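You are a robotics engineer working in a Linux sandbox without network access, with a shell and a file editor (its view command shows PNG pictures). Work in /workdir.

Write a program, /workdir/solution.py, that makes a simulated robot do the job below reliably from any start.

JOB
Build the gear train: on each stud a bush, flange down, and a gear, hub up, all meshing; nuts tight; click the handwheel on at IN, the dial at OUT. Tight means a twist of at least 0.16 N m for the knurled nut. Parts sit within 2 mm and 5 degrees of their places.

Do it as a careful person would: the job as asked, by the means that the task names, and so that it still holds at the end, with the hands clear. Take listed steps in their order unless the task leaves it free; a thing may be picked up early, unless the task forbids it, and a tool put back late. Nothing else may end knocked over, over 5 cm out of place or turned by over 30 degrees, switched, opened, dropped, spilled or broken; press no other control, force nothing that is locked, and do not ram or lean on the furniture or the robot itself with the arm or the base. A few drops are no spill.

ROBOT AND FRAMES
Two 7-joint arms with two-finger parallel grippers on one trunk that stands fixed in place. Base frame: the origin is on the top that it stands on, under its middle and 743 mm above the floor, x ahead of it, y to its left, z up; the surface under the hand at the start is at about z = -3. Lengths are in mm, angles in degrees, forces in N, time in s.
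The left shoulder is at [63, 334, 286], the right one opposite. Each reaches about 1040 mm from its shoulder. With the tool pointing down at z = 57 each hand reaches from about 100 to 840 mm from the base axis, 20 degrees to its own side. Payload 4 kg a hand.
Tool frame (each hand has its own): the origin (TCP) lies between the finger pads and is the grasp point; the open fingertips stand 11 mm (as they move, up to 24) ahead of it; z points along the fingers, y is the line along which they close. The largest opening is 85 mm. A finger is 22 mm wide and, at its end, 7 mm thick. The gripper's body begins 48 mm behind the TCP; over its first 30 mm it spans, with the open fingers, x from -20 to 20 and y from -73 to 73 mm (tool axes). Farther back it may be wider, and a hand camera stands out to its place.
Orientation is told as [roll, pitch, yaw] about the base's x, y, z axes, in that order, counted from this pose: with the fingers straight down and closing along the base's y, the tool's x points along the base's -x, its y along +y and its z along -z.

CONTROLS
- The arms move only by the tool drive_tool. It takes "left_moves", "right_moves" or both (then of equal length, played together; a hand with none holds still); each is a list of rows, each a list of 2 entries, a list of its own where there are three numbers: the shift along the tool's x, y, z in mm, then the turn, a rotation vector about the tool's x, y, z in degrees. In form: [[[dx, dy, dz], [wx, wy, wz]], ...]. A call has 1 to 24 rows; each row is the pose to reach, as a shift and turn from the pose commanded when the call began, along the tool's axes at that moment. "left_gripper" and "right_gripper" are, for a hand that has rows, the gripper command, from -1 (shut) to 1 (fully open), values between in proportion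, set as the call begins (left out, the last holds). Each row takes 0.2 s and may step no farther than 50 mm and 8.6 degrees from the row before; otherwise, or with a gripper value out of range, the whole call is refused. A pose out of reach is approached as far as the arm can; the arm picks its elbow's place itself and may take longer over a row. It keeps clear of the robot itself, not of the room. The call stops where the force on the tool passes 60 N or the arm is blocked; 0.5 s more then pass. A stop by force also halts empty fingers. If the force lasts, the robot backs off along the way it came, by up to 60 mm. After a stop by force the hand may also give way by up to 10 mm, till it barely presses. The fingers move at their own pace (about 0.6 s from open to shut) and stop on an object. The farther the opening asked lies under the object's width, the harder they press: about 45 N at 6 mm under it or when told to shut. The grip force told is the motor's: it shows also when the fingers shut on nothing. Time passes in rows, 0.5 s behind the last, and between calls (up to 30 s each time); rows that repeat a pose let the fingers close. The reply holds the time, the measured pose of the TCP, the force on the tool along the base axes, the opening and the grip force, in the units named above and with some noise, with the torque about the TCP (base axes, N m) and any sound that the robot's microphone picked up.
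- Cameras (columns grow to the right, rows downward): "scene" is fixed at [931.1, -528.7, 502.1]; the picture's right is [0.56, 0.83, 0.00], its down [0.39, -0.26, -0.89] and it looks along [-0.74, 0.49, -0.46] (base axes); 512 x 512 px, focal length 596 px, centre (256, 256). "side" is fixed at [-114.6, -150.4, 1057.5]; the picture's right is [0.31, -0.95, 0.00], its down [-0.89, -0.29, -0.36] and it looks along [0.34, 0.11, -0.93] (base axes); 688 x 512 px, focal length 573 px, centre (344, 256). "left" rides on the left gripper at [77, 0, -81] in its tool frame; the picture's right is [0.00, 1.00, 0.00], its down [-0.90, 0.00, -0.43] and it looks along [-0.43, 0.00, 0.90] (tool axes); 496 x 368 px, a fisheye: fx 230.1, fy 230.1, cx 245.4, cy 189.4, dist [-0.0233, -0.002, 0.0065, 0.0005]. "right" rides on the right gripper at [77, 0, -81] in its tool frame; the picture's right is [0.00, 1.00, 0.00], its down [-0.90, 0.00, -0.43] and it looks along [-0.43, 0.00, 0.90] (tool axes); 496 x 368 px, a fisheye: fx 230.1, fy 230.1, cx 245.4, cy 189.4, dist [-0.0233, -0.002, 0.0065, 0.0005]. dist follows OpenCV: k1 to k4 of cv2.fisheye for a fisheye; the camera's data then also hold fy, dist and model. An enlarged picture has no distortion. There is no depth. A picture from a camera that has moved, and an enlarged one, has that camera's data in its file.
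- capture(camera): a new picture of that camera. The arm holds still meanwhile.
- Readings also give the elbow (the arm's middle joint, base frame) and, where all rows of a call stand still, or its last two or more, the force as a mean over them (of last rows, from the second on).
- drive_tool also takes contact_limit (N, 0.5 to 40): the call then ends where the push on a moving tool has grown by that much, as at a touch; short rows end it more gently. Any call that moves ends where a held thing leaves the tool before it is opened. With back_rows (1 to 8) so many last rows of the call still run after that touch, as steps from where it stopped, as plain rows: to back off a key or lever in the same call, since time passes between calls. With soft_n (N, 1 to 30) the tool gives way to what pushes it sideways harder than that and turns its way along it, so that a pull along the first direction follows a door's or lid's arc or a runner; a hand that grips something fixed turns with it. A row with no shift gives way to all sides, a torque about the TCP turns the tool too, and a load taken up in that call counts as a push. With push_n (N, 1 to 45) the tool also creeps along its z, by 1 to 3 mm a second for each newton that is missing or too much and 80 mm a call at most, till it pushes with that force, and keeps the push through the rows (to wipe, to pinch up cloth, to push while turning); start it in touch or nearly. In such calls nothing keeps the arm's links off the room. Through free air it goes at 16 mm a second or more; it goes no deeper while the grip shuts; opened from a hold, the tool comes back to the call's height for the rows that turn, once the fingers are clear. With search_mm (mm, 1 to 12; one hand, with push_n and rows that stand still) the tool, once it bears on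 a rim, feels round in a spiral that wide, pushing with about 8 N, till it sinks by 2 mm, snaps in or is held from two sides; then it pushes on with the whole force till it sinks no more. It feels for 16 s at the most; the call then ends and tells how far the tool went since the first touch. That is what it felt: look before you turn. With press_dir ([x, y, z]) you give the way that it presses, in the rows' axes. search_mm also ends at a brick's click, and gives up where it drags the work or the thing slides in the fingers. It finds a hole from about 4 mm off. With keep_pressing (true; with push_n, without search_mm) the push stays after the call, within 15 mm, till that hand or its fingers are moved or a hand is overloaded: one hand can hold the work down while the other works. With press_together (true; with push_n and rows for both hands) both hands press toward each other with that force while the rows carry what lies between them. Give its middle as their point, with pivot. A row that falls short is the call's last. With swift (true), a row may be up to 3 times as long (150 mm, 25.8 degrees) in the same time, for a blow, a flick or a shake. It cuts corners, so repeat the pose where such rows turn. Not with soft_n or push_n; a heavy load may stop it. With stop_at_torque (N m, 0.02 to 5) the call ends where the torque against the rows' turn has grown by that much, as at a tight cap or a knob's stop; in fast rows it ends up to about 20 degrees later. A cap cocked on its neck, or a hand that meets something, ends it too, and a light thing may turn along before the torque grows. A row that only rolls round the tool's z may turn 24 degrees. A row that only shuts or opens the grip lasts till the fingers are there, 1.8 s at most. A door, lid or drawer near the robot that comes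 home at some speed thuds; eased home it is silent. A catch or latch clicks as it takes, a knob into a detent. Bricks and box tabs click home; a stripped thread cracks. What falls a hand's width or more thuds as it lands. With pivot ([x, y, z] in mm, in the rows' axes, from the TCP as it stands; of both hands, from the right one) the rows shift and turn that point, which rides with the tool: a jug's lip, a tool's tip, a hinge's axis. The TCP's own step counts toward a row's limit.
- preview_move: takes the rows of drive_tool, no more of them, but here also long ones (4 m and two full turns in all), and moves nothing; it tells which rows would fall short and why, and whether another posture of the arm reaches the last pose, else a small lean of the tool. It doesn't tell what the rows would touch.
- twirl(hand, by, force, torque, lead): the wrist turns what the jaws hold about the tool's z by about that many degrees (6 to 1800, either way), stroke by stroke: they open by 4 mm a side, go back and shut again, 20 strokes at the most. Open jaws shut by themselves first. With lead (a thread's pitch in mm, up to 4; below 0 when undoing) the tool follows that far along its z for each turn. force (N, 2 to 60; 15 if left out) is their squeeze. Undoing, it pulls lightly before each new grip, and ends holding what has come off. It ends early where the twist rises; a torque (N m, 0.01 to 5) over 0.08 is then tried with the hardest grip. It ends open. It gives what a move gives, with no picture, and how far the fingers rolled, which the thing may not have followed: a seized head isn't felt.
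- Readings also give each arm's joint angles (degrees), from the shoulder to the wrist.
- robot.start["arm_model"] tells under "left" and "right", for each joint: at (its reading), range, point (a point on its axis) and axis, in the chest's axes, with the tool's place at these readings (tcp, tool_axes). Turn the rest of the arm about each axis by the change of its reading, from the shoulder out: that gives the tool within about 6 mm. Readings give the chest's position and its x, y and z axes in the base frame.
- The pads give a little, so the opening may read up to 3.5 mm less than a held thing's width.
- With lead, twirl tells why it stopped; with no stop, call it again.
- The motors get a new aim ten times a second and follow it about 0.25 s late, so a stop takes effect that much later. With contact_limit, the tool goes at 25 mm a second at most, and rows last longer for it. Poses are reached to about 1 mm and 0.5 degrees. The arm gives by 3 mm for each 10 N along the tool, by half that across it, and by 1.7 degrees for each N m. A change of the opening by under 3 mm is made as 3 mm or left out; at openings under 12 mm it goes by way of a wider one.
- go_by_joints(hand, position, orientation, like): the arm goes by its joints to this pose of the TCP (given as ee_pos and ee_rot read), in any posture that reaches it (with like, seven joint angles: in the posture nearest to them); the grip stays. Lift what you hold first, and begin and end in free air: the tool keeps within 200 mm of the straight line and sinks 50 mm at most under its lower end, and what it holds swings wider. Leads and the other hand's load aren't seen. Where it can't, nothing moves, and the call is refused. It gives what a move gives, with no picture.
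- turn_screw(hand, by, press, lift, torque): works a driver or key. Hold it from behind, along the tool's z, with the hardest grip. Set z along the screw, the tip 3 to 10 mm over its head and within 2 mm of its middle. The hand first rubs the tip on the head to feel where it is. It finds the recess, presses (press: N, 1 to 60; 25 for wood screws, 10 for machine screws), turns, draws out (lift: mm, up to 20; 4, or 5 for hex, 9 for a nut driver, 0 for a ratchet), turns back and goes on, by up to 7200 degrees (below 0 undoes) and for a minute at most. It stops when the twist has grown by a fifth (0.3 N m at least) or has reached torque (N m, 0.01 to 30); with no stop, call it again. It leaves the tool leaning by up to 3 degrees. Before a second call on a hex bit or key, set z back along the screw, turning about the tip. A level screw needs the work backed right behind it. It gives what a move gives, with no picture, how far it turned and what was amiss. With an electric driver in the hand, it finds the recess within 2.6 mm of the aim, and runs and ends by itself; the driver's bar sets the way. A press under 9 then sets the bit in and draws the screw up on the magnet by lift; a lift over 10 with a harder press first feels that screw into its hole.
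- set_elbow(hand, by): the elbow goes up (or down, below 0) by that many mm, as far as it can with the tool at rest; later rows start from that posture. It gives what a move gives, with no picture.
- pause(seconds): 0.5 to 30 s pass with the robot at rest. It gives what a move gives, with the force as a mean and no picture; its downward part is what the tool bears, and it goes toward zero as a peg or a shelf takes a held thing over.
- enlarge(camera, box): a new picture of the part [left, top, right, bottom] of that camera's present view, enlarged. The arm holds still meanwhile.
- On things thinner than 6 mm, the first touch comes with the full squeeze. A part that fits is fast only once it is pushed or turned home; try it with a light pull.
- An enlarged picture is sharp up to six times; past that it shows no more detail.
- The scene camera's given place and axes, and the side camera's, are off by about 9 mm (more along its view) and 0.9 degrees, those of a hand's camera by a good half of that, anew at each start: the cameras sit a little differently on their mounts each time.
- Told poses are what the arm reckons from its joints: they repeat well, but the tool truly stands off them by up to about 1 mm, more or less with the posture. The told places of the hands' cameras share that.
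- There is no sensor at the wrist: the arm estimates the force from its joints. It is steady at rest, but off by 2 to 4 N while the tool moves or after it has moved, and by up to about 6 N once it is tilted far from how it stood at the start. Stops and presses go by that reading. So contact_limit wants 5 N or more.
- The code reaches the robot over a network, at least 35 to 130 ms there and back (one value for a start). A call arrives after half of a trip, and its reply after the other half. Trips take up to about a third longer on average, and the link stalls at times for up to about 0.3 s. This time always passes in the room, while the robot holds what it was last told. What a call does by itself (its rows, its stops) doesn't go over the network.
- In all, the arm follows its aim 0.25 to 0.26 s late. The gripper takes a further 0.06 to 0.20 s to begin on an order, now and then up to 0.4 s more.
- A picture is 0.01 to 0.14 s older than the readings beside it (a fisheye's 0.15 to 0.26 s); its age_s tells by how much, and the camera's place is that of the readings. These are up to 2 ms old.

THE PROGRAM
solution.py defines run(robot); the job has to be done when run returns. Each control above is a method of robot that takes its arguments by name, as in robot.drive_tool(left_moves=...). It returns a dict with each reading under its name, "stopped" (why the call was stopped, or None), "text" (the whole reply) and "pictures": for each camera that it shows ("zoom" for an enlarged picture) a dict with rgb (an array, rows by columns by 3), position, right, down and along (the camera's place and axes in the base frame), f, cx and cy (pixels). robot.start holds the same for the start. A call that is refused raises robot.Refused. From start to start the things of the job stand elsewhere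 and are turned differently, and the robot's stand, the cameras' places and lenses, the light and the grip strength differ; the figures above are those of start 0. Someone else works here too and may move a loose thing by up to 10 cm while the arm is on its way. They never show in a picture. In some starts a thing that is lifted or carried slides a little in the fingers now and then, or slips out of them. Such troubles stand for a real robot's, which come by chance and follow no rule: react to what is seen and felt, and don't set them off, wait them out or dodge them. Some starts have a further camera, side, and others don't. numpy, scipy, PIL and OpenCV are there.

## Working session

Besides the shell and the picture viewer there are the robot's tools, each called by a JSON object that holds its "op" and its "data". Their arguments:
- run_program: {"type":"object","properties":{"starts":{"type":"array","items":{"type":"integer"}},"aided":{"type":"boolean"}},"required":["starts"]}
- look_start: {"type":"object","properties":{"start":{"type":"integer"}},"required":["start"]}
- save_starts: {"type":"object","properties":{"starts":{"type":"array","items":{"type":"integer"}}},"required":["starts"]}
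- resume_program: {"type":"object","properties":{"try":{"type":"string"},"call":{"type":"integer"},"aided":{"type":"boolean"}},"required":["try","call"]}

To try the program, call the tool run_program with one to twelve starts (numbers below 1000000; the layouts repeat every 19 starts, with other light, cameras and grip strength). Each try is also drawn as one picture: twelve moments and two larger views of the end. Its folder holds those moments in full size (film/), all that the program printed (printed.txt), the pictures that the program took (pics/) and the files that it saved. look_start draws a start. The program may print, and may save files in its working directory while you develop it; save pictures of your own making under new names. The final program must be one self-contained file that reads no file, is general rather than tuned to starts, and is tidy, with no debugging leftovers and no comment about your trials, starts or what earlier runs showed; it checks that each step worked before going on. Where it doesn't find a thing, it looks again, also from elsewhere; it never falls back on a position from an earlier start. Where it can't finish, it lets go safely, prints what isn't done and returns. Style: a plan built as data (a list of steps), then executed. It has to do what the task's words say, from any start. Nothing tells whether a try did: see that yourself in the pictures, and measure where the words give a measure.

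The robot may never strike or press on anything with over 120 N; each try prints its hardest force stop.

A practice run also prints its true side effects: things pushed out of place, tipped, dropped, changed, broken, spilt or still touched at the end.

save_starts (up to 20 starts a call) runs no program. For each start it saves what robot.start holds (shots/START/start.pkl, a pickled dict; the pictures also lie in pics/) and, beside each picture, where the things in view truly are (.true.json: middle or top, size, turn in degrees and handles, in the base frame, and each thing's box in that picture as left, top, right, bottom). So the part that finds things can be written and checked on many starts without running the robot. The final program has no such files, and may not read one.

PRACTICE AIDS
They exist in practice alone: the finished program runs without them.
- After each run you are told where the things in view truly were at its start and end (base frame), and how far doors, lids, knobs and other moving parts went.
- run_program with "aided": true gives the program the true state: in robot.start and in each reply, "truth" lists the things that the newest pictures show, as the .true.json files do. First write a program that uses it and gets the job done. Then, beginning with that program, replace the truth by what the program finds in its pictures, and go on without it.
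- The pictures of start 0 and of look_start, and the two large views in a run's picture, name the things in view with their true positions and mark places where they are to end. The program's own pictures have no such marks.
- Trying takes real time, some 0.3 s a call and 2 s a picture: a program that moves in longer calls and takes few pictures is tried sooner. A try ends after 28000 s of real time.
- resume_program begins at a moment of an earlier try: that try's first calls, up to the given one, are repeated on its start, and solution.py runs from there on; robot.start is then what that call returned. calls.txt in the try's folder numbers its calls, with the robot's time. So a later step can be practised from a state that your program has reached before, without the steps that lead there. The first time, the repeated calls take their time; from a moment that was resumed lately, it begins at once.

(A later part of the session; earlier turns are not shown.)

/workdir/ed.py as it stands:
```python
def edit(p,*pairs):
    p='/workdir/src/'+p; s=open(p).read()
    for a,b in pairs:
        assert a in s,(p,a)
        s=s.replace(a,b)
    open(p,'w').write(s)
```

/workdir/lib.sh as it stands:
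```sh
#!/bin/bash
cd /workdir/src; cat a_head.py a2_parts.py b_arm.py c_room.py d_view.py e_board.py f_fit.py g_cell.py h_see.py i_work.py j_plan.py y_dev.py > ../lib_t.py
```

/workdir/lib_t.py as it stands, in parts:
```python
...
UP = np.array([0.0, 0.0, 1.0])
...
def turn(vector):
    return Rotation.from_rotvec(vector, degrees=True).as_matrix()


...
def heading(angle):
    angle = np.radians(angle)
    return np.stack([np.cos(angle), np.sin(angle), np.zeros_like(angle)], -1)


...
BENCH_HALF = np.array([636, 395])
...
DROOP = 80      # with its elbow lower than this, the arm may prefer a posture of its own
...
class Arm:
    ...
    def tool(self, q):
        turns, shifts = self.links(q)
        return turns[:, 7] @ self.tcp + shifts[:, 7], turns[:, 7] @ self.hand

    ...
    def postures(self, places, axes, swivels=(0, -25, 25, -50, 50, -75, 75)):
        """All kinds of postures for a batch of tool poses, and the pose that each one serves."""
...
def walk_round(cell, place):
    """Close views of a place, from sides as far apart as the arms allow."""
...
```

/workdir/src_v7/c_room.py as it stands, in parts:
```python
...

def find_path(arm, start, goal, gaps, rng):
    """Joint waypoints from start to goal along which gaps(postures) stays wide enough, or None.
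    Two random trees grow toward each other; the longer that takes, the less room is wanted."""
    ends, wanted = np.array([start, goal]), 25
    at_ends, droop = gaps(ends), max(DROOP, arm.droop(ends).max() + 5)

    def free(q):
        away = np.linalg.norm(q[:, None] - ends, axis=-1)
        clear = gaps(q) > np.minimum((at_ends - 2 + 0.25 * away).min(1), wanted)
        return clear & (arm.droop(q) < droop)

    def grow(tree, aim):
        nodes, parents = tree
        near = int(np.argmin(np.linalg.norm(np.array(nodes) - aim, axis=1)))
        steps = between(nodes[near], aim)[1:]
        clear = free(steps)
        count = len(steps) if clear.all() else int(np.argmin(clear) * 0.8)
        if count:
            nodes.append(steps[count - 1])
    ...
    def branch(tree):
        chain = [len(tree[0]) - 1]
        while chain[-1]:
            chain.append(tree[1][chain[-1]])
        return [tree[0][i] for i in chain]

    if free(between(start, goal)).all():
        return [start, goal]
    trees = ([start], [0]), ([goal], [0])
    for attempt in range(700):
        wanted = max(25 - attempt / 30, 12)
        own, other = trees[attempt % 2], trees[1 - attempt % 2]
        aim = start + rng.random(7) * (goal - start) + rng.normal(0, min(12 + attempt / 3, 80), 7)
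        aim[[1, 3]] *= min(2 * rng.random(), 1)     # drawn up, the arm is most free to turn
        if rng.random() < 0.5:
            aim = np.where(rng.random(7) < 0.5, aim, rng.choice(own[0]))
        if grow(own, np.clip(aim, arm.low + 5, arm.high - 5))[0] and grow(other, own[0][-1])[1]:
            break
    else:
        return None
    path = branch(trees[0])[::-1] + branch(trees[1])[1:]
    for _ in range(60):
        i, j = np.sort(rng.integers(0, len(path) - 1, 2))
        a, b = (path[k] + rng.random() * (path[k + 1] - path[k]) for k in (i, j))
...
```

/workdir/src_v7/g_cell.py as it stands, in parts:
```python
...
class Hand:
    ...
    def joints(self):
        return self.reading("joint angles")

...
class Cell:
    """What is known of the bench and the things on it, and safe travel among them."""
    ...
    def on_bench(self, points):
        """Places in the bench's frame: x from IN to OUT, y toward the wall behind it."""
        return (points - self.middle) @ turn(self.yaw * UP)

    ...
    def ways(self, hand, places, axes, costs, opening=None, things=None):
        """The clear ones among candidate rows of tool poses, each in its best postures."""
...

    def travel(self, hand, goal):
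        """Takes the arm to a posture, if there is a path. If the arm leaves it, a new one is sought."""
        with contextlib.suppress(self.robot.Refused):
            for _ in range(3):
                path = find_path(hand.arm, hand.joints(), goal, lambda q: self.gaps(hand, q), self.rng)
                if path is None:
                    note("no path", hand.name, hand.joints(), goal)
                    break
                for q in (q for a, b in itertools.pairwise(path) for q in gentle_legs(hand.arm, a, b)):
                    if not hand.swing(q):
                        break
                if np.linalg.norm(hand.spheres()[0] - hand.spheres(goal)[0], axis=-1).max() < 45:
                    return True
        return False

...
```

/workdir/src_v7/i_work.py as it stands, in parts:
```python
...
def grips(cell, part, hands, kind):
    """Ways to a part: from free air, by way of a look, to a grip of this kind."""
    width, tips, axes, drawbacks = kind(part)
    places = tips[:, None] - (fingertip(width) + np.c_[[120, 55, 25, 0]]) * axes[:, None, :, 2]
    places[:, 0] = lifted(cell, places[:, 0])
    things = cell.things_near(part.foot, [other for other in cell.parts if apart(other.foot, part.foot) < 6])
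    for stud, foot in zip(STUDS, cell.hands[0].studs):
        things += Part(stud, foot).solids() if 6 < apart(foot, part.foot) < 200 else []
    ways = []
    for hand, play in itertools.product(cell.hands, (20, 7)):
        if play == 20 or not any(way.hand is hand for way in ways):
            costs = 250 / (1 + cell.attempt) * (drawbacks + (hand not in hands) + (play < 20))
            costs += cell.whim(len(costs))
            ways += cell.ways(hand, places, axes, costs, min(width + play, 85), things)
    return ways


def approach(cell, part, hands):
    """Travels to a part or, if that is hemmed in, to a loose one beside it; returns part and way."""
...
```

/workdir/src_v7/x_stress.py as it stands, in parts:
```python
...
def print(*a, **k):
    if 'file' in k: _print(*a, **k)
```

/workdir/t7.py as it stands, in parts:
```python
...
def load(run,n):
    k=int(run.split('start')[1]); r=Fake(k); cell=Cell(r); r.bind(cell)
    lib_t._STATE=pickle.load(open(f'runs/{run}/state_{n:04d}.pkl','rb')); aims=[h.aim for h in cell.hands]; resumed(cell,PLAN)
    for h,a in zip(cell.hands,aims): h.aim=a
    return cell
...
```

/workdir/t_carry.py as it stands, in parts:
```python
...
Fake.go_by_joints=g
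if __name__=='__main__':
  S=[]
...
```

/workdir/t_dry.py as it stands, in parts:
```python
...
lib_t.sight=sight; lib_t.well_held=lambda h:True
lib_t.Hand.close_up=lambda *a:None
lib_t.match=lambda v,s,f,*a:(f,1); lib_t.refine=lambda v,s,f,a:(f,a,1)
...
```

```bash
cd /workdir && cp -r src src_v8 && python - <<'E'
from ed import edit
edit('c_room.py',
('''def find_path(arm, start, goal, gaps, rng):
    """Joint waypoints from start to goal along which gaps(postures) stays wide enough, or None.
    Two random trees grow toward each other; the longer that takes, the less room is wanted."""
    ends, wanted = np.array([start, goal]), 25
    at_ends, droop = gaps(ends), max(DROOP, arm.droop(ends).max() + 5)

    def free(q):
        away = np.linalg.norm(q[:, None] - ends, axis=-1)
        clear = gaps(q) > np.minimum((at_ends - 2 + 0.25 * away).min(1), wanted)
        return clear & (arm.droop(q) < droop)
''','''def find_path(arm, start, goal, margins, rng, hints=()):
    """Joint waypoints from start to goal along which each margin(postures) stays wide enough, or None.
    Two trees grow toward each other, by way of the hinted postures and then at random; the longer
    that takes, the less room is wanted."""
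    ends, wanted = np.array([start, goal]), 25
    at_ends, droop = [margin(ends) for margin in margins], max(DROOP, arm.droop(ends).max() + 5)

    def free(q):
        away = np.linalg.norm(q[:, None] - ends, axis=-1)
        clear = [margin(q) > np.minimum((there - 2 + 0.25 * away).min(1), wanted)
                 for margin, there in zip(margins, at_ends)]
        return np.all(clear, 0) & (arm.droop(q) < droop)
'''),
('''    trees = ([start], [0]), ([goal], [0])
''','''    trees = ([start], [0]), ([goal], [0])
    hints = sorted(hints, key=lambda q: np.linalg.norm(q - ends, axis=1).sum())[:250]
'''),
('''        if rng.random() < 0.5:
            aim = np.where''','''        if attempt // 2 < len(hints):
            aim = hints[attempt // 2]
        elif rng.random() < 0.5:
            aim = np.where'''))
edit('g_cell.py',
('''    def travel(self, hand, goal):''','''    def route(self, hand, goal):
        """A path to a posture, or None. A load is kept low over the bench and well inside its edges,
        unless the step has failed several times and there is no such path."""
        def gaps(q):
            return self.gaps(hand, q)

        def over_bench(q):
            return np.min(np.r_[BENCH_HALF - 80, 300] - np.abs(self.on_bench(hand.arm.tool(q)[0])), 1)

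        if hand.load:
            sides, spans, heights, yaws = self.rng.uniform([0, 170, 150, 0], [360, 330, 230, 360], (900, 4)).T
            places = hand.arm.shoulder * [1, 1, 0] + np.c_[spans] * heading(sides) + np.c_[heights] * UP
            low = hand.arm.postures(places, turn(np.c_[yaws] * UP) @ hand.aim[1], (0, -25, 25))[0]
            low = np.vstack([low, goal])
            path = find_path(hand.arm, hand.joints(), goal, [gaps, over_bench], self.rng,
                             low[np.minimum(gaps(low), over_bench(low)) > 15])
            if path or self.attempt < 3:
                return path
        return find_path(hand.arm, hand.joints(), goal, [gaps], self.rng)

    def travel(self, hand, goal):'''),
('''find_path(hand.arm, hand.joints(), goal, lambda q: self.gaps(hand, q), self.rng)''','''self.route(hand, goal)'''))
edit('i_work.py',
('''            ways += cell.ways(hand, places, axes, costs, min(width + play, 85), things)
    return ways
''','''            ways += cell.ways(hand, places, axes, costs, min(width + play, 85), things)
    for way in ways:    # a rolled-over upper arm or forearm would have to unwind with the load
        way.cost += 4 * (np.abs(way.postures[0, [2, 4]]) - 70).clip(0) @ [1, 0.3]
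    return ways
'''))
E
./lib.sh; python - <<'E'
s=open('/workdir/t_carry.py').read()
s=s.replace("if __name__","""_gr=lib_t.grasp; RN=np.random.default_rng(5)
def gr(cell,part,hands):
    if int(sys.argv[1]) and RN.random()<0.25: walk_round(cell,part.foot)
    return _gr(cell,part,hands)
lib_t.grasp=gr
_r=Cell.route
def route(s,hand,goal):
    t=time.time(); p=_r(s,hand,goal)
    if hand.load and (p is None or len(p)>2): print('      route',hand.name,hand.load.shape.name,p and len(p),round(time.time()-t,1),hand.joints().round(),goal.round())
    return p
Cell.route=route
if __name__""")
open('/workdir/t_carry.py','w').write(s)
E
export OMP_NUM_THREADS=1; (timeout 570 python t_carry.py 0 0 1 2 3 4 5 6 7 8 9 > o1.txt 2>&1 & timeout 570 python t_carry.py 0 10 11 12 13 14 15 16 17 18 > o2.txt 2>&1; wait); cat o1.txt o2.txt | tr -s ' ' | cut -c1-200
```

```text
 route right bush 4 0.4 [ 54. 38. 41. 93. -28. 60. 116.] [ 57. 18. -0. 119. 0. 43. 123.]
 route right small gear 4 0.4 [ 54. 53. -31. 58. 26. 75. -96.] [ 57. 18. -0. 119. 0. 43. -117.]
 route right medium gear 4 0.4 [ -5. 24. -0. 107. 0. 48. -115.] [ 41. 18. -0. 117. 0. 44. -116.]
 route left handwheel 5 1.2 [ 160. 65. 27. 61. 13. 105. -139.] [ 75. 61. 27. 72. 37. 71. -122.]
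 route left dial 4 0.6 [ 42. 33. -0. 92. 0. 55. -87.] [ 58. 35. -0. 89. 0. 56. -43.]
layout 0 0 335 calls 34 s
 route right bush 5 0.5 [125. 12. -0. 127. 0. 41. 160.] [ 68. 18. -0. 118. 0. 44. 142.]
 route right smallest gear 5 1.0 [143. 51. 32. 69. -8. 90. 36.] [74. 49. 31. 75. 9. 58. 92.]
 route left large gear 4 0.5 [ 92. 28. -0. 100. 0. 52. 12.] [ 52. 27. -0. 101. 0. 52. 68.]
 route left small gear 4 0.5 [37. 44. -0. 70. 0. 66. 68.] [ 21. 32. -49. 108. 30. 53. 111.]
 route right handwheel 4 0.6 [ 12. 25. -0. 107. 0. 48. 108.] [ 47. 30. -0. 98. 0. 53. 133.]
layout 1 0 306 calls 31 s
 route right bush 3 0.4 [ 68. 28. -30. 119. 72. 16. 111.] [52. 35. -6. 98. 43. 53. 64.]
 route right smallest gear 3 0.6 [-11. 14. -0. 125. 0. 41. 56.] [ 59. 17. -0. 121. 0. 42. 61.]
 route right large gear 3 0.4 [ 5. 20. -0. 115. 0. 45. 55.] [ 52. 18. -0. 117. 0. 45. 83.]
 route left small gear 3 0.4 [ 97. 27. -0. 103. 0. 50. -37.] [62. 33. -0. 92. 0. 54. -2.]
 route right largest gear 4 0.4 [ 56. 37. -45. 99. 30. 57. 8.] [ 37. 18. -0. 116. 0. 46. -8.]
 route right medium gear 3 0.5 [ 5. 35. -0. 88. 0. 57. -5.] [ 29. 19. -0. 117. 0. 44. -74.]
layout 2 0 286 calls 29 s
 route right smallest gear 4 0.3 [ -17. 40. 40. 113. -14. 81. -157.] [ 83. 49. 30. 86. 23. 64. -118.]
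 route right smallest gear 4 0.5 [ 41. 35. -0. 88. 0. 57. -116.] [ 77. 30. -0. 97. 0. 52. -122.]
 route right large gear 3 0.5 [ 4. 20. -0. 115. 0. 45. -125.] [ 73. 26. -0. 103. 0. 51. -118.]
 route right largest gear 3 0.6 [ 66. 54. -31. 57. 26. 75. -63.] [ 67. 17. -0. 117. 0. 46. -82.]
 route left medium gear 6 0.5 [ 63. 39. -41. 92. 29. 60. 82.] [ 73. 24. -0. 107. 0. 48. 47.]
 route left handwheel 5 0.6 [ 24. 22. -0. 112. 0. 46. -9.] [ 2. 21. -77. 135. 31. 44. -11.]
layout 3 0 318 calls 31 s
 route left smallest gear 3 0.4 [17. 57. -0. 44. 1. 63. -2.] [57. 41. 0. 79. -1. 45. 4.]
 route left small gear 4 0.4 [ 67. 18. -0. 118. 0. 44. -37.] [ 40. 30. -0. 98. 0. 52. -25.]
 route left medium gear 4 0.6 [ 40. 37. 42. 93. -27. 60. -35.] [ 54. 41. 37. 83. -26. 65. 3.]
 route right handwheel 4 0.4 [ 55. 41. -40. 89. 29. 61. 123.] [ 27. 37. -43. 97. 29. 57. 130.]
layout 4 0 288 calls 32 s
 route right bush 4 0.6 [ 96. 26. -0. 105. 0. 49. -36.] [ 72. 50. -0. 59. 0. 71. -42.]
 route left small gear 3 0.6 [-91. 29. -56. 121. 25. 60. -25.] [ 5. 42. -37. 88. 11. 63. -71.]
 route right largest gear 3 0.5 [ 73. 58. 0. 45. -12. 68. -129.] [ 38. 37. 3. 84. -20. 55. -100.]
 route left medium gear 4 0.5 [ 37. 44. -37. 81. 28. 64. -109.] [ 52. 15. -0. 124. 0. 42. -113.]
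 route left nut 3 0.5 [ 19. 28. -0. 103. 0. 49. -109.] [ -33. 22. -75. 135. 32. 44. -140.]
 route left handwheel 3 0.6 [-60. 31. -57. 116. 34. 51. -75.] [ 18. 42. -40. 88. 29. 61. -79.]
 route right handwheel 3 0.5 [ 41. 35. -0. 89. 0. 56. -101.] [ 72. 50. -0. 59. 0. 71. -102.]
layout 5 0 344 calls 36 s
 route left bush 3 0.5 [ 72. 40. -41. 92. 30. 59. 88.] [ 52. 25. -0. 109. 0. 46. 83.]
 route left large gear 3 0.4 [73. 38. -0. 84. 0. 59. 77.] [40. 35. -0. 88. 0. 57. 80.]
 route right largest gear 3 0.4 [ 19. 55. 30. 53. -25. 78. 20.] [ 48. 28. -0. 101. 0. 52. 12.]
 route left medium gear 3 0.4 [63. 39. -0. 81. 0. 60. 12.] [ 52. 24. -0. 109. 0. 47. -22.]
 route right nut 4 0.7 [21. 60. 0. 39. -0. 81. 24.] [ 23. 41. -39. 90. 29. 60. 50.]
 route left handwheel 3 0.6 [-14. 33. -52. 111. 33. 52. -99.] [ 14. 43. -37. 84. 28. 62. -102.]
layout 6 0 307 calls 35 s
 route left bush 3 0.4 [-98. 42. -40. 113. 12. 78. 154.] [ -5. 42. -28. 103. -40. 44. 119.]
 route right smallest gear 4 0.5 [ 1. 38. -92. 133. 46. 58. -17.] [ 59. 45. -36. 77. 27. 66. -22.]
 route right small gear 5 0.6 [ 86. 66. -55. 40. 49. 89. 17.] [ 50. 38. -42. 95. 29. 58. -42.]
 route left largest gear 6 0.7 [-30. 23. -0. 110. 0. 47. 105.] [ 11. 24. -68. 126. 30. 49. 98.]
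 route left medium gear 4 0.6 [ 44. 42. -39. 86. 28. 63. 106.] [ 71. 15. -0. 122. 0. 43. 49.]
 route right handwheel 3 0.6 [72. 63. 0. 30. -0. 87. 93.] [77. 40. -0. 78. 0. 61. 28.]
 route left dial 3 0.5 [ 72. 39. -42. 94. 30. 59. 11.] [ 27. 27. -59. 121. 32. 48. 15.]
layout 7 0 334 calls 34 s
 route right bush 4 0.5 [131. 20. -0. 115. 0. 45. 108.] [ 54. 27. -0. 104. 0. 49. 111.]
 route right smallest gear 3 0.6 [ 59. 50. -0. 59. 0. 71. 106.] [ 79. 21. -0. 115. 0. 44. -49.]
 route right large gear 3 0.6 [ 16. 25. -0. 106. 0. 49. -46.] [ 73. 23. -0. 109. 0. 48. -43.]
 route right small gear 4 0.6 [ 88. 52. -32. 61. 26. 73. 33.] [ 31. 32. -51. 111. 31. 52. 37.]
 route left largest gear 3 0.5 [ 70. 39. -41. 92. 29. 60. 75.] [ 14. 28. -56. 115. 30. 52. 79.]
 route left medium gear 3 0.6 [ 8. 38. -42. 94. 29. 59. 75.] [ 18. 33. -49. 108. 30. 54. 114.]
layout 8 0 282 calls 28 s
 route left bush 4 0.6 [ 92. 38. -0. 82. 0. 60. 118.] [ 58. 43. -0. 74. 0. 64. 122.]
 route right large gear 3 0.6 [-71. 25. -69. 129. 32. 47. -80.] [ 4. 28. -57. 117. 31. 51. -78.]
 route left small gear 4 0.6 [ 82. 36. -0. 86. 0. 58. 113.] [ 84. 41. 38. 85. -27. 63. 50.]
 route right largest gear 5 0.6 [ 52. 42. -39. 86. 28. 62. -82.] [ 31. 17. -0. 118. 0. 45. -76.]
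 route right medium gear 4 0.6 [ 0. 23. -0. 111. 0. 47. -75.] [ 22. 17. -0. 120. 0. 43. -82.]
 route right handwheel 3 0.6 [96. 40. -0. 79. 0. 61. 99.] [ 53. 17. -0. 122. 0. 42. 97.]
layout 9 0 320 calls 35 s
carries 164 near edge 0 beyond 0 high 0 mean len 289.0 deg 51.0 share near edge 0.0 share high 0.0
 route left smallest gear 3 0.6 [ 69. 37. -0. 85. 0. 58. -114.] [ 17. 20. -0. 116. 0. 44. -108.]
 route left large gear 3 0.6 [ 90. 36. -0. 87. 0. 57. -120.] [ 24. 20. -0. 114. 0. 46. -114.]
 route left small gear 4 0.6 [ -16. 15. -0. 123. 0. 42. -119.] [-11. 29. -57. 119. 32. 49. -94.]
 route right medium gear 3 0.4 [ 60. 52. -32. 63. 26. 72. 105.] [ 35. 38. -42. 94. 29. 59. 110.]
 route right handwheel 3 0.4 [36. 65. 0. 27. -0. 88. 84.] [58. 55. 0. 49. -0. 76. 47.]
layout 10 0 278 calls 27 s
 route right large gear 3 0.6 [-13. 34. -49. 106. 31. 55. 116.] [ 24. 36. -44. 97. 29. 58. 118.]
 route left small gear 3 0.5 [101. 31. 47. 110. -35. 66. -20.] [ 63. 48. 34. 72. -43. 70. -82.]
 route left small gear 4 0.5 [ 68. 50. 32. 63. -25. 73. -83.] [ 45. 30. -0. 97. 0. 52. -31.]
 route left largest gear 3 0.5 [ 92. 28. -0. 101. 0. 51. -32.] [ 39. 31. -0. 93. 0. 56. -39.]
 route left medium gear 4 0.6 [ 26. 41. 38. 83. -27. 64. -43.] [ 38. 38. -0. 82. 0. 60. -23.]
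 route right handwheel 3 0.6 [ 86. 36. -0. 87. 0. 57. -56.] [ 54. 25. -0. 107. 0. 48. -54.]
layout 11 0 286 calls 32 s
 route right smallest gear 6 0.5 [ -20. 23. -0. 111. 0. 46. -146.] [ 13. 28. -59. 122. 33. 48. -137.]
 route right large gear 3 0.5 [ -38. 33. -51. 109. 32. 53. -134.] [ 6. 28. -58. 119. 32. 49. -128.]
 route right small gear 5 0.6 [ 53. 35. -47. 103. 31. 55. -83.] [ 42. 14. -0. 126. 0. 39. -117.]
 route left handwheel 3 0.5 [95. 35. -0. 90. 0. 55. 40.] [ 65. 28. -0. 104. 0. 48. -5.]
 route left dial 4 0.4 [43. 51. -0. 58. 0. 71. 2.] [61. 48. -0. 64. 0. 68. -1.]
layout 12 0 296 calls 30 s
 route right large gear 3 0.6 [30. 30. -0. 97. 0. 53. 90.] [58. 47. -0. 63. 0. 70. 92.]
 route right small gear 3 0.5 [70. 38. -0. 82. 0. 60. 95.] [58. 41. -0. 77. 0. 62. 17.]
 route left largest gear 3 0.4 [-59. 28. -62. 122. 33. 49. 112.] [ 1. 31. -51. 108. 30. 54. 129.]
 route left medium gear 4 0.6 [ 55. 39. -42. 94. 29. 59. 89.] [ 44. 25. -0. 107. 0. 48. 76.]
layout 13 0 260 calls 26 s
 route left large gear 3 0.5 [ 43. 33. -50. 107. 31. 54. 43.] [-18. 25. -64. 124. 31. 49. 24.]
 route left largest gear 3 0.4 [-60. 29. -59. 119. 33. 50. 27.] [ 4. 29. -55. 114. 30. 53. 31.]
 route right medium gear 3 0.7 [ 30. 43. -0. 72. 0. 65. 105.] [ 55. 27. -0. 102. 0. 51. 35.]
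layout 14 0 271 calls 26 s
 route left smallest gear 3 0.5 [ 38. 34. -49. 107. 31. 54. 138.] [-17. 28. -58. 121. 32. 48. 134.]
 route left large gear 6 0.6 [ 53. 43. -38. 85. 28. 63. 113.] [ 31. 19. -0. 116. 0. 45. 74.]
 route left small gear 4 0.6 [-12. 36. -0. 86. 0. 58. 71.] [ 39. 20. -0. 116. 0. 44. 81.]
 route left largest gear 3 0.5 [-33. 14. -0. 125. 0. 41. 92.] [ 42. 24. -0. 107. 0. 49. 78.]
 route left medium gear 3 0.5 [47. 44. -0. 70. 0. 65. 73.] [ 49. 27. -0. 104. 0. 49. 71.]
layout 15 0 279 calls 27 s
 route left small gear 3 0.6 [-64. 29. -61. 121. 33. 49. 103.] [-20. 27. -61. 123. 33. 48. 73.]
 route right largest gear 3 0.4 [ 77. 67. -0. 25. -10. 77. 44.] [ 27. 33. 3. 92. -18. 61. 119.]
 route left medium gear 3 0.4 [ 54. 47. -35. 75. 27. 67. 74.] [ 39. 21. -0. 115. 0. 45. 81.]
 route right dial 4 0.4 [ 42. 38. -44. 97. 30. 57. -81.] [ 34. 42. -38. 86. 28. 61. -49.]
layout 16 0 298 calls 29 s
 route left smallest gear 4 0.4 [ 45. 53. -32. 59. 26. 75. 107.] [ 14. 21. -0. 114. 0. 45. 106.]
 route left large gear 3 0.6 [ 72. 42. -0. 74. 0. 64. 108.] [ 21. 20. -0. 112. 0. 47. 114.]
 route right medium gear 4 0.5 [ 62. 47. -35. 72. 27. 69. 113.] [ 37. 40. -40. 89. 28. 61. 112.]
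layout 17 0 272 calls 28 s
 route right small gear 4 0.5 [94. 31. -0. 97. 0. 52. 26.] [ 66. 22. -0. 113. 0. 44. 8.]
 route left handwheel 4 0.5 [ -61. 25. -68. 130. 34. 45. -120.] [ 5. 25. -66. 129. 33. 45. -63.]
layout 18 0 273 calls 26 s
carries 138 near edge 0 beyond 0 high 0 mean len 272.0 deg 42.0 share near edge 0.0 share high 0.0
```

```bash
cd /workdir && sed -i 's/(p is None or len(p)>2)/(p is None)/' t_carry.py; export OMP_NUM_THREADS=1; (python t_carry.py 1 $(seq 0 18) > o1.txt 2>&1 & python t_carry.py 2 $(seq 0 18) > o2.txt 2>&1; wait); cat o1.txt o2.txt | tr -s ' ' | cut -c1-200
```

```text
Traceback (most recent call last):
 File "/workdir/t_carry.py", line 27, in <module>
 C.clear(); go(int(k),int(sys.argv[1]))
 ~~^^^^^^^^^^^^^^^^^^^^^^^^^
 File "/workdir/t_dry.py", line 22, in go
 if not carry_out(cell,Step(st.what,fit,(sh,stud,lambda *a:True),4)):
 ~~~~~~~~~^^^^^^^^^^^^^^^^^^^^^^^^^^^^^^^^^^^^^^^^^^^^^^^^^^^
 File "/workdir/lib_t.py", line 1895, in carry_out
 step.action(cell, *step.arguments)
 ~~~~~~~~~~~^^^^^^^^^^^^^^^^^^^^^^^
 File "/workdir/lib_t.py", line 1849, in fit
 hand = grasp(cell, part, cell.hands) if part else start_on(cell, shape, stud)
 ~~~~~~~~^^^^^^^^^^^^^^^^^^^
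 File "/workdir/lib_t.py", line 1731, in start_on
 hand, offset = fetch(cell, shape, stud), 0.0
 ~~~~~^^^^^^^^^^^^^^^^^^^
 File "/workdir/lib_t.py", line 1692, in fetch
 hand = grasp(cell, loose_part(cell, shape), able)
 File "/workdir/t_carry.py", line 15, in gr
 if int(sys.argv[1]) and RN.random()<0.25: walk_round(cell,part.foot)
 ~~~~~~~~~~^^^^^^^^^^^^^^^^
 File "/workdir/lib_t.py", line 1386, in walk_round
 sights.append(unit(place - views[-1].place))
 ^^^^^^^^^^^^^^^
AttributeError: 'NoneType' object has no attribute 'place'
Traceback (most recent call last):
 File "/workdir/t_carry.py", line 27, in <module>
 C.clear(); go(int(k),int(sys.argv[1]))
 ~~^^^^^^^^^^^^^^^^^^^^^^^^^
 File "/workdir/t_dry.py", line 22, in go
 if not carry_out(cell,Step(st.what,fit,(sh,stud,lambda *a:True),4)):
 ~~~~~~~~~^^^^^^^^^^^^^^^^^^^^^^^^^^^^^^^^^^^^^^^^^^^^^^^^^^^
 File "/workdir/lib_t.py", line 1895, in carry_out
 step.action(cell, *step.arguments)
 ~~~~~~~~~~~^^^^^^^^^^^^^^^^^^^^^^^
 File "/workdir/lib_t.py", line 1849, in fit
 hand = grasp(cell, part, cell.hands) if part else start_on(cell, shape, stud)
 ~~~~~~~~^^^^^^^^^^^^^^^^^^^
 File "/workdir/lib_t.py", line 1731, in start_on
 hand, offset = fetch(cell, shape, stud), 0.0
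 ~~~~~^^^^^^^^^^^^^^^^^^^
 File "/workdir/lib_t.py", line 1692, in fetch
 hand = grasp(cell, loose_part(cell, shape), able)
 File "/workdir/t_carry.py", line 15, in gr
 if int(sys.argv[1]) and RN.random()<0.25: walk_round(cell,part.foot)
 ~~~~~~~~~~^^^^^^^^^^^^^^^^
 File "/workdir/lib_t.py", line 1386, in walk_round
 sights.append(unit(place - views[-1].place))
 ^^^^^^^^^^^^^^^
AttributeError: 'NoneType' object has no attribute 'place'
```

```bash
cd /workdir && sed -i 's/lib_t.Hand.close_up=lambda \*a:None/lib_t.Hand.close_up=lambda s,*a:s.outlook(*s.pose())/' t_dry.py; export OMP_NUM_THREADS=1; (python t_carry.py 1 $(seq 0 18) > o1.txt 2>&1 & python t_carry.py 2 $(seq 0 18) > o2.txt 2>&1; wait); cat o1.txt o2.txt | tr -s ' ' | cut -c1-200
```

```text
Still running in the background as job /tmp/bash_jobs.1000/5702eb90233d (pid 13686).
```

```bash
cd /workdir && cat o1.txt o2.txt | tr -s ' ' | cut -c1-170 | grep -v "^layout" ; grep -hc "^layout" o1.txt o2.txt
```

```text
 route right small gear None 2.9 [-123. -66. 125. 38. 49. 89. -88.] [ 57. 18. -0. 119. 0. 43. -117.]
 route right small gear None 2.9 [-123. -66. 125. 38. 49. 89. -88.] [ -85. -27. -124. 118. -29. 50. -83.]
 route right small gear None 3.0 [-123. -66. 125. 38. 49. 89. -88.] [ 17. 29. -56. 117. 32. 50. 15.]
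 route right small gear None 3.1 [-123. -66. 125. 38. 49. 89. -88.] [100. 25. 58. 120. -28. 49. -86.]
 route right small gear None 2.9 [-123. -66. 125. 38. 49. 89. -88.] [ 57. 18. -0. 119. 0. 43. 48.]
 route right small gear None 2.8 [-123. -66. 125. 38. 49. 89. -88.] [ 57. 18. -0. 119. 0. 43. -147.]
 route right small gear None 2.6 [-123. -66. 125. 38. 49. 89. -88.] [ -85. -27. -124. 118. 151. -51. -83.]
 route right small gear None 3.0 [-123. -66. 125. 38. 49. 89. -88.] [100. 25. 58. 120. 152. -49. -86.]
gear in mesh on stud 3: no clear way to stud 3
 route right small gear None 2.8 [-123. -66. 125. 38. 49. 89. -88.] [ 37. 40. -0. 78. 0. 62. -22.]
 route right small gear None 2.7 [-123. -66. 125. 38. 49. 89. -88.] [ 18. 46. -36. 77. 27. 66. -42.]
 route right small gear None 2.9 [-123. -66. 125. 38. 49. 89. -88.] [ 37. 40. -0. 78. 0. 62. -97.]
 route right small gear None 2.8 [-123. -66. 125. 38. 49. 89. -88.] [ 56. 44. 36. 79. -27. 66. -2.]
 route right small gear None 3.0 [-123. -66. 125. 38. 49. 89. -88.] [ 56. 44. 36. 79. -27. 66. -77.]
 route right small gear None 2.7 [-123. -66. 125. 38. 49. 89. -88.] [ 18. 46. -36. 77. 27. 66. -117.]
 route right small gear None 2.7 [-123. -66. 125. 38. 49. 89. -88.] [ 37. 40. -0. 78. 0. 62. -52.]
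 route right small gear None 3.1 [-123. -66. 125. 38. 49. 89. -88.] [ 37. 40. -0. 78. 0. 62. 113.]
gear in mesh on stud 3: no clear way to put the small gear down
 route right small gear None 2.8 [-123. -66. 125. 38. 49. 89. -88.] [ 37. 40. -0. 78. 0. 62. -67.]
 route right small gear None 3.0 [-123. -66. 125. 38. 49. 89. -88.] [ 56. 44. 36. 79. -27. 66. -47.]
 route right small gear None 2.9 [-123. -66. 125. 38. 49. 89. -88.] [ 18. 46. -36. 77. 27. 66. -87.]
 route right small gear None 2.9 [-123. -66. 125. 38. 49. 89. -88.] [37. 40. -0. 78. 0. 62. 38.]
 route right small gear None 3.0 [-123. -66. 125. 38. 49. 89. -88.] [ 18. 46. -36. 77. 27. 66. 18.]
 route right small gear None 3.0 [-123. -66. 125. 38. 49. 89. -88.] [ 56. 44. 36. 79. -27. 66. 58.]
 route right small gear None 3.2 [-123. -66. 125. 38. 49. 89. -88.] [ 37. 40. -0. 78. 0. 62. -127.]
 route right small gear None 3.4 [-123. -66. 125. 38. 49. 89. -88.] [ 56. 44. 36. 79. -27. 66. -107.]
gear in mesh on stud 3: no clear way to put the small gear down
 small gear right from [-225. 276. 154.] edge -462.0 top 1012.0 len 3743.0 [-123. -66. 125. 38. 49. 89. -88.] [ 37. 40. -0. 78. 0. 62. -67.]
 dial right from [ 99. 358. 150.] edge 37.0 top 151.0 len 371.0 [ 31. 42. -0. 76. 0. 63. 103.] [ 17. 25. -64. 126. 32. 47. 109.]
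 small gear right from [-190. -343. 154.] edge 52.0 top 236.0 len 458.0 [ 100. 71. -53. 22. 49. 95. -148.] [ 50. 38. -42. 95. 29. 58. -57.]
 handwheel right from [ 12. 323. 150.] edge 72.0 top 167.0 len 350.0 [ 78. 68. 27. 20. -25. 93. -99.] [ 79. 21. -0. 115. 0. 44. -79.]
 bush left from [-184. -335. 152.] edge 60.0 top 177.0 len 462.0 [ 84. 46. -36. 76. 27. 66. 88.] [ 47. 54. -31. 58. 26. 74. 91.]
 bush right from [128. 352. 152.] edge 43.0 top 171.0 len 390.0 [ 21. 62. -28. 39. 25. 83. 141.] [ -5. 27. -62. 125. 34. 47. 146.]
 medium gear left from [ 261. -319. 154.] edge 76.0 top 168.0 len 368.0 [ 65. 37. -44. 97. 30. 58. -59.] [ 44. 25. -0. 107. 0. 48. -104.]
bush on stud 4: no clear way to the bush
bush on stud 4: no clear way to the bush
bush on stud 4: no clear way to the bush
 bush right from [ -36. -346. 150.] edge 49.0 top 165.0 len 522.0 [ 84. 45. -37. 83. 45. 64. 76.] [45. 37. -2. 87. 15. 64. 51.]
 dial right from [ 80. 315. 150.] edge 80.0 top 152.0 len 316.0 [ 45. 44. 36. 79. -27. 66. -111.] [ 60. 34. -0. 90. 0. 56. -75.]
carries 314 near edge 9 beyond 1 high 1 mean len 306.0 deg 49.0 share near edge 0.01284656223372878 share high 0.014747329094841713
 dial right from [ 58. 325. 150.] edge 70.0 top 155.0 len 328.0 [ 43. 46. 35. 73. -26. 69. 113.] [ 60. 34. -0. 90. 0. 56. 120.]
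carries 314 near edge 1 beyond 0 high 0 mean len 298.0 deg 49.0 share near edge 0.00013072749852931565 share high 0.0
19
19
```

```bash
cd /workdir && ls && wc -l src/*.py && diff -r src src_v8 && cmp solution.py final_v3.py
```

```text
base0.py
boards.pkl
build.sh
d0.txt
d1.txt
d2.txt
devlib.py
dry.py
e1.py
e2.py
e3.py
ed.py
exp_head.py
exp_nut.py
exp_nut2.py
exp_nut3.py
final_v1.py
final_v2.py
final_v3.py
lg.sh
lib.sh
lib_t.py
mkfinal.py
mont.py
mount4.npy
o1.txt
o2.txt
pics
plot_nut.py
res.py
rough.pkl
rough2.pkl
runs
shots
show_truth.py
sol_keep.py
solution.py
src
src_v1
src_v2
src_v3
src_v4
src_v5
src_v6
src_v7
src_v8
start0
t1.py
t10.py
t11.py
t12.py
t13.py
t14.py
t15.py
t2.py
t3.py
t4.py
t5.py
t6.py
t7.py
t8.py
t9.py
t_219.py
t_220.py
t_220b.py
t_along.py
t_bench.py
t_board.py
t_cal.py
t_cand.py
t_carry.py
t_dry.py
t_gear.py
t_phase.py
t_prof.py
t_reach.py
t_rep2.py
t_rep3.py
t_rep4.py
t_rep5.py
t_replay.py
t_rough.py
t_rough2.py
t_rough3.py
t_round.py
t_show.py
v
v15.py
zooms.py
    74 src/a2_parts.py
    89 src/a_head.py
   141 src/b_arm.py
   111 src/c_room.py
    59 src/d_view.py
    26 src/e_board.py
   205 src/f_fit.py
   356 src/g_cell.py
   378 src/h_see.py
   423 src/i_work.py
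    50 src/j_plan.py
     1 src/x_cap.py
     3 src/x_click.py
     1 src/x_cut.py
    54 src/x_exp1.py
    15 src/x_exp2.py
    35 src/x_exp3.py
    11 src/x_exp4.py
    17 src/x_mount.py
    41 src/x_stress.py
    32 src/x_tumble.py
    68 src/y_dev.py
  2190 total
diff -r src/c_room.py src_v8/c_room.py
43,46c43,45
< def find_path(arm, start, goal, margins, rng, hints=()):
<     """Joint waypoints from start to goal along which each margin(postures) stays wide enough, or None.
<     Two trees grow toward each other, by way of the hinted postures and then at random; the longer
<     that takes, the less room is wanted."""
---
> def find_path(arm, start, goal, gaps, rng):
>     """Joint waypoints from start to goal along which gaps(postures) stays wide enough, or None.
>     Two random trees grow toward each other; the longer that takes, the less room is wanted."""
48c47
<     at_ends, droop = [margin(ends) for margin in margins], max(DROOP, arm.droop(ends).max() + 5)
---
>     at_ends, droop = gaps(ends), max(DROOP, arm.droop(ends).max() + 5)
52,54c51,52
<         clear = [margin(q) > np.minimum((there - 2 + 0.25 * away).min(1), wanted)
<                  for margin, there in zip(margins, at_ends)]
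<         return np.all(clear, 0) & (arm.droop(q) < droop)
---
>         clear = gaps(q) > np.minimum((at_ends - 2 + 0.25 * away).min(1), wanted)
>         return clear & (arm.droop(q) < droop)
76d73
<     hints = sorted(hints, key=lambda q: np.linalg.norm(q - ends, axis=1).sum())[:250]
82,84c79
<         if attempt // 2 < len(hints):
<             aim = hints[attempt // 2]
<         elif rng.random() < 0.5:
---
>         if rng.random() < 0.5:
diff -r src/g_cell.py src_v8/g_cell.py
279,298d278
<     def route(self, hand, goal):
<         """A path to a posture, or None. A load is kept low over the bench and well inside its edges,
<         unless the step has failed several times and there is no such path."""
<         def gaps(q):
<             return self.gaps(hand, q)
< 
<         def over_bench(q):
<             return np.min(np.r_[BENCH_HALF - 80, 300] - np.abs(self.on_bench(hand.arm.tool(q)[0])), 1)
< 
<         if hand.load:
<             sides, spans, heights, yaws = self.rng.uniform([0, 170, 150, 0], [360, 330, 230, 360], (900, 4)).T
<             places = hand.arm.shoulder * [1, 1, 0] + np.c_[spans] * heading(sides) + np.c_[heights] * UP
<             low = hand.arm.postures(places, turn(np.c_[yaws] * UP) @ hand.aim[1], (0, -25, 25))[0]
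<             low = np.vstack([low, goal])
<             path = find_path(hand.arm, hand.joints(), goal, [gaps, over_bench], self.rng,
<                              low[np.minimum(gaps(low), over_bench(low)) > 15])
<             if path or self.attempt < 3:
<                 return path
<         return find_path(hand.arm, hand.joints(), goal, [gaps], self.rng)
< 
303c283
<                 path = self.route(hand, goal)
---
>                 path = find_path(hand.arm, hand.joints(), goal, lambda q: self.gaps(hand, q), self.rng)
diff -r src/i_work.py src_v8/i_work.py
69,70d68
<     for way in ways:    # a rolled-over upper arm or forearm would have to unwind with the load
<         way.cost += 4 * (np.abs(way.postures[0, [2, 4]]) - 70).clip(0) @ [1, 0.3]
```

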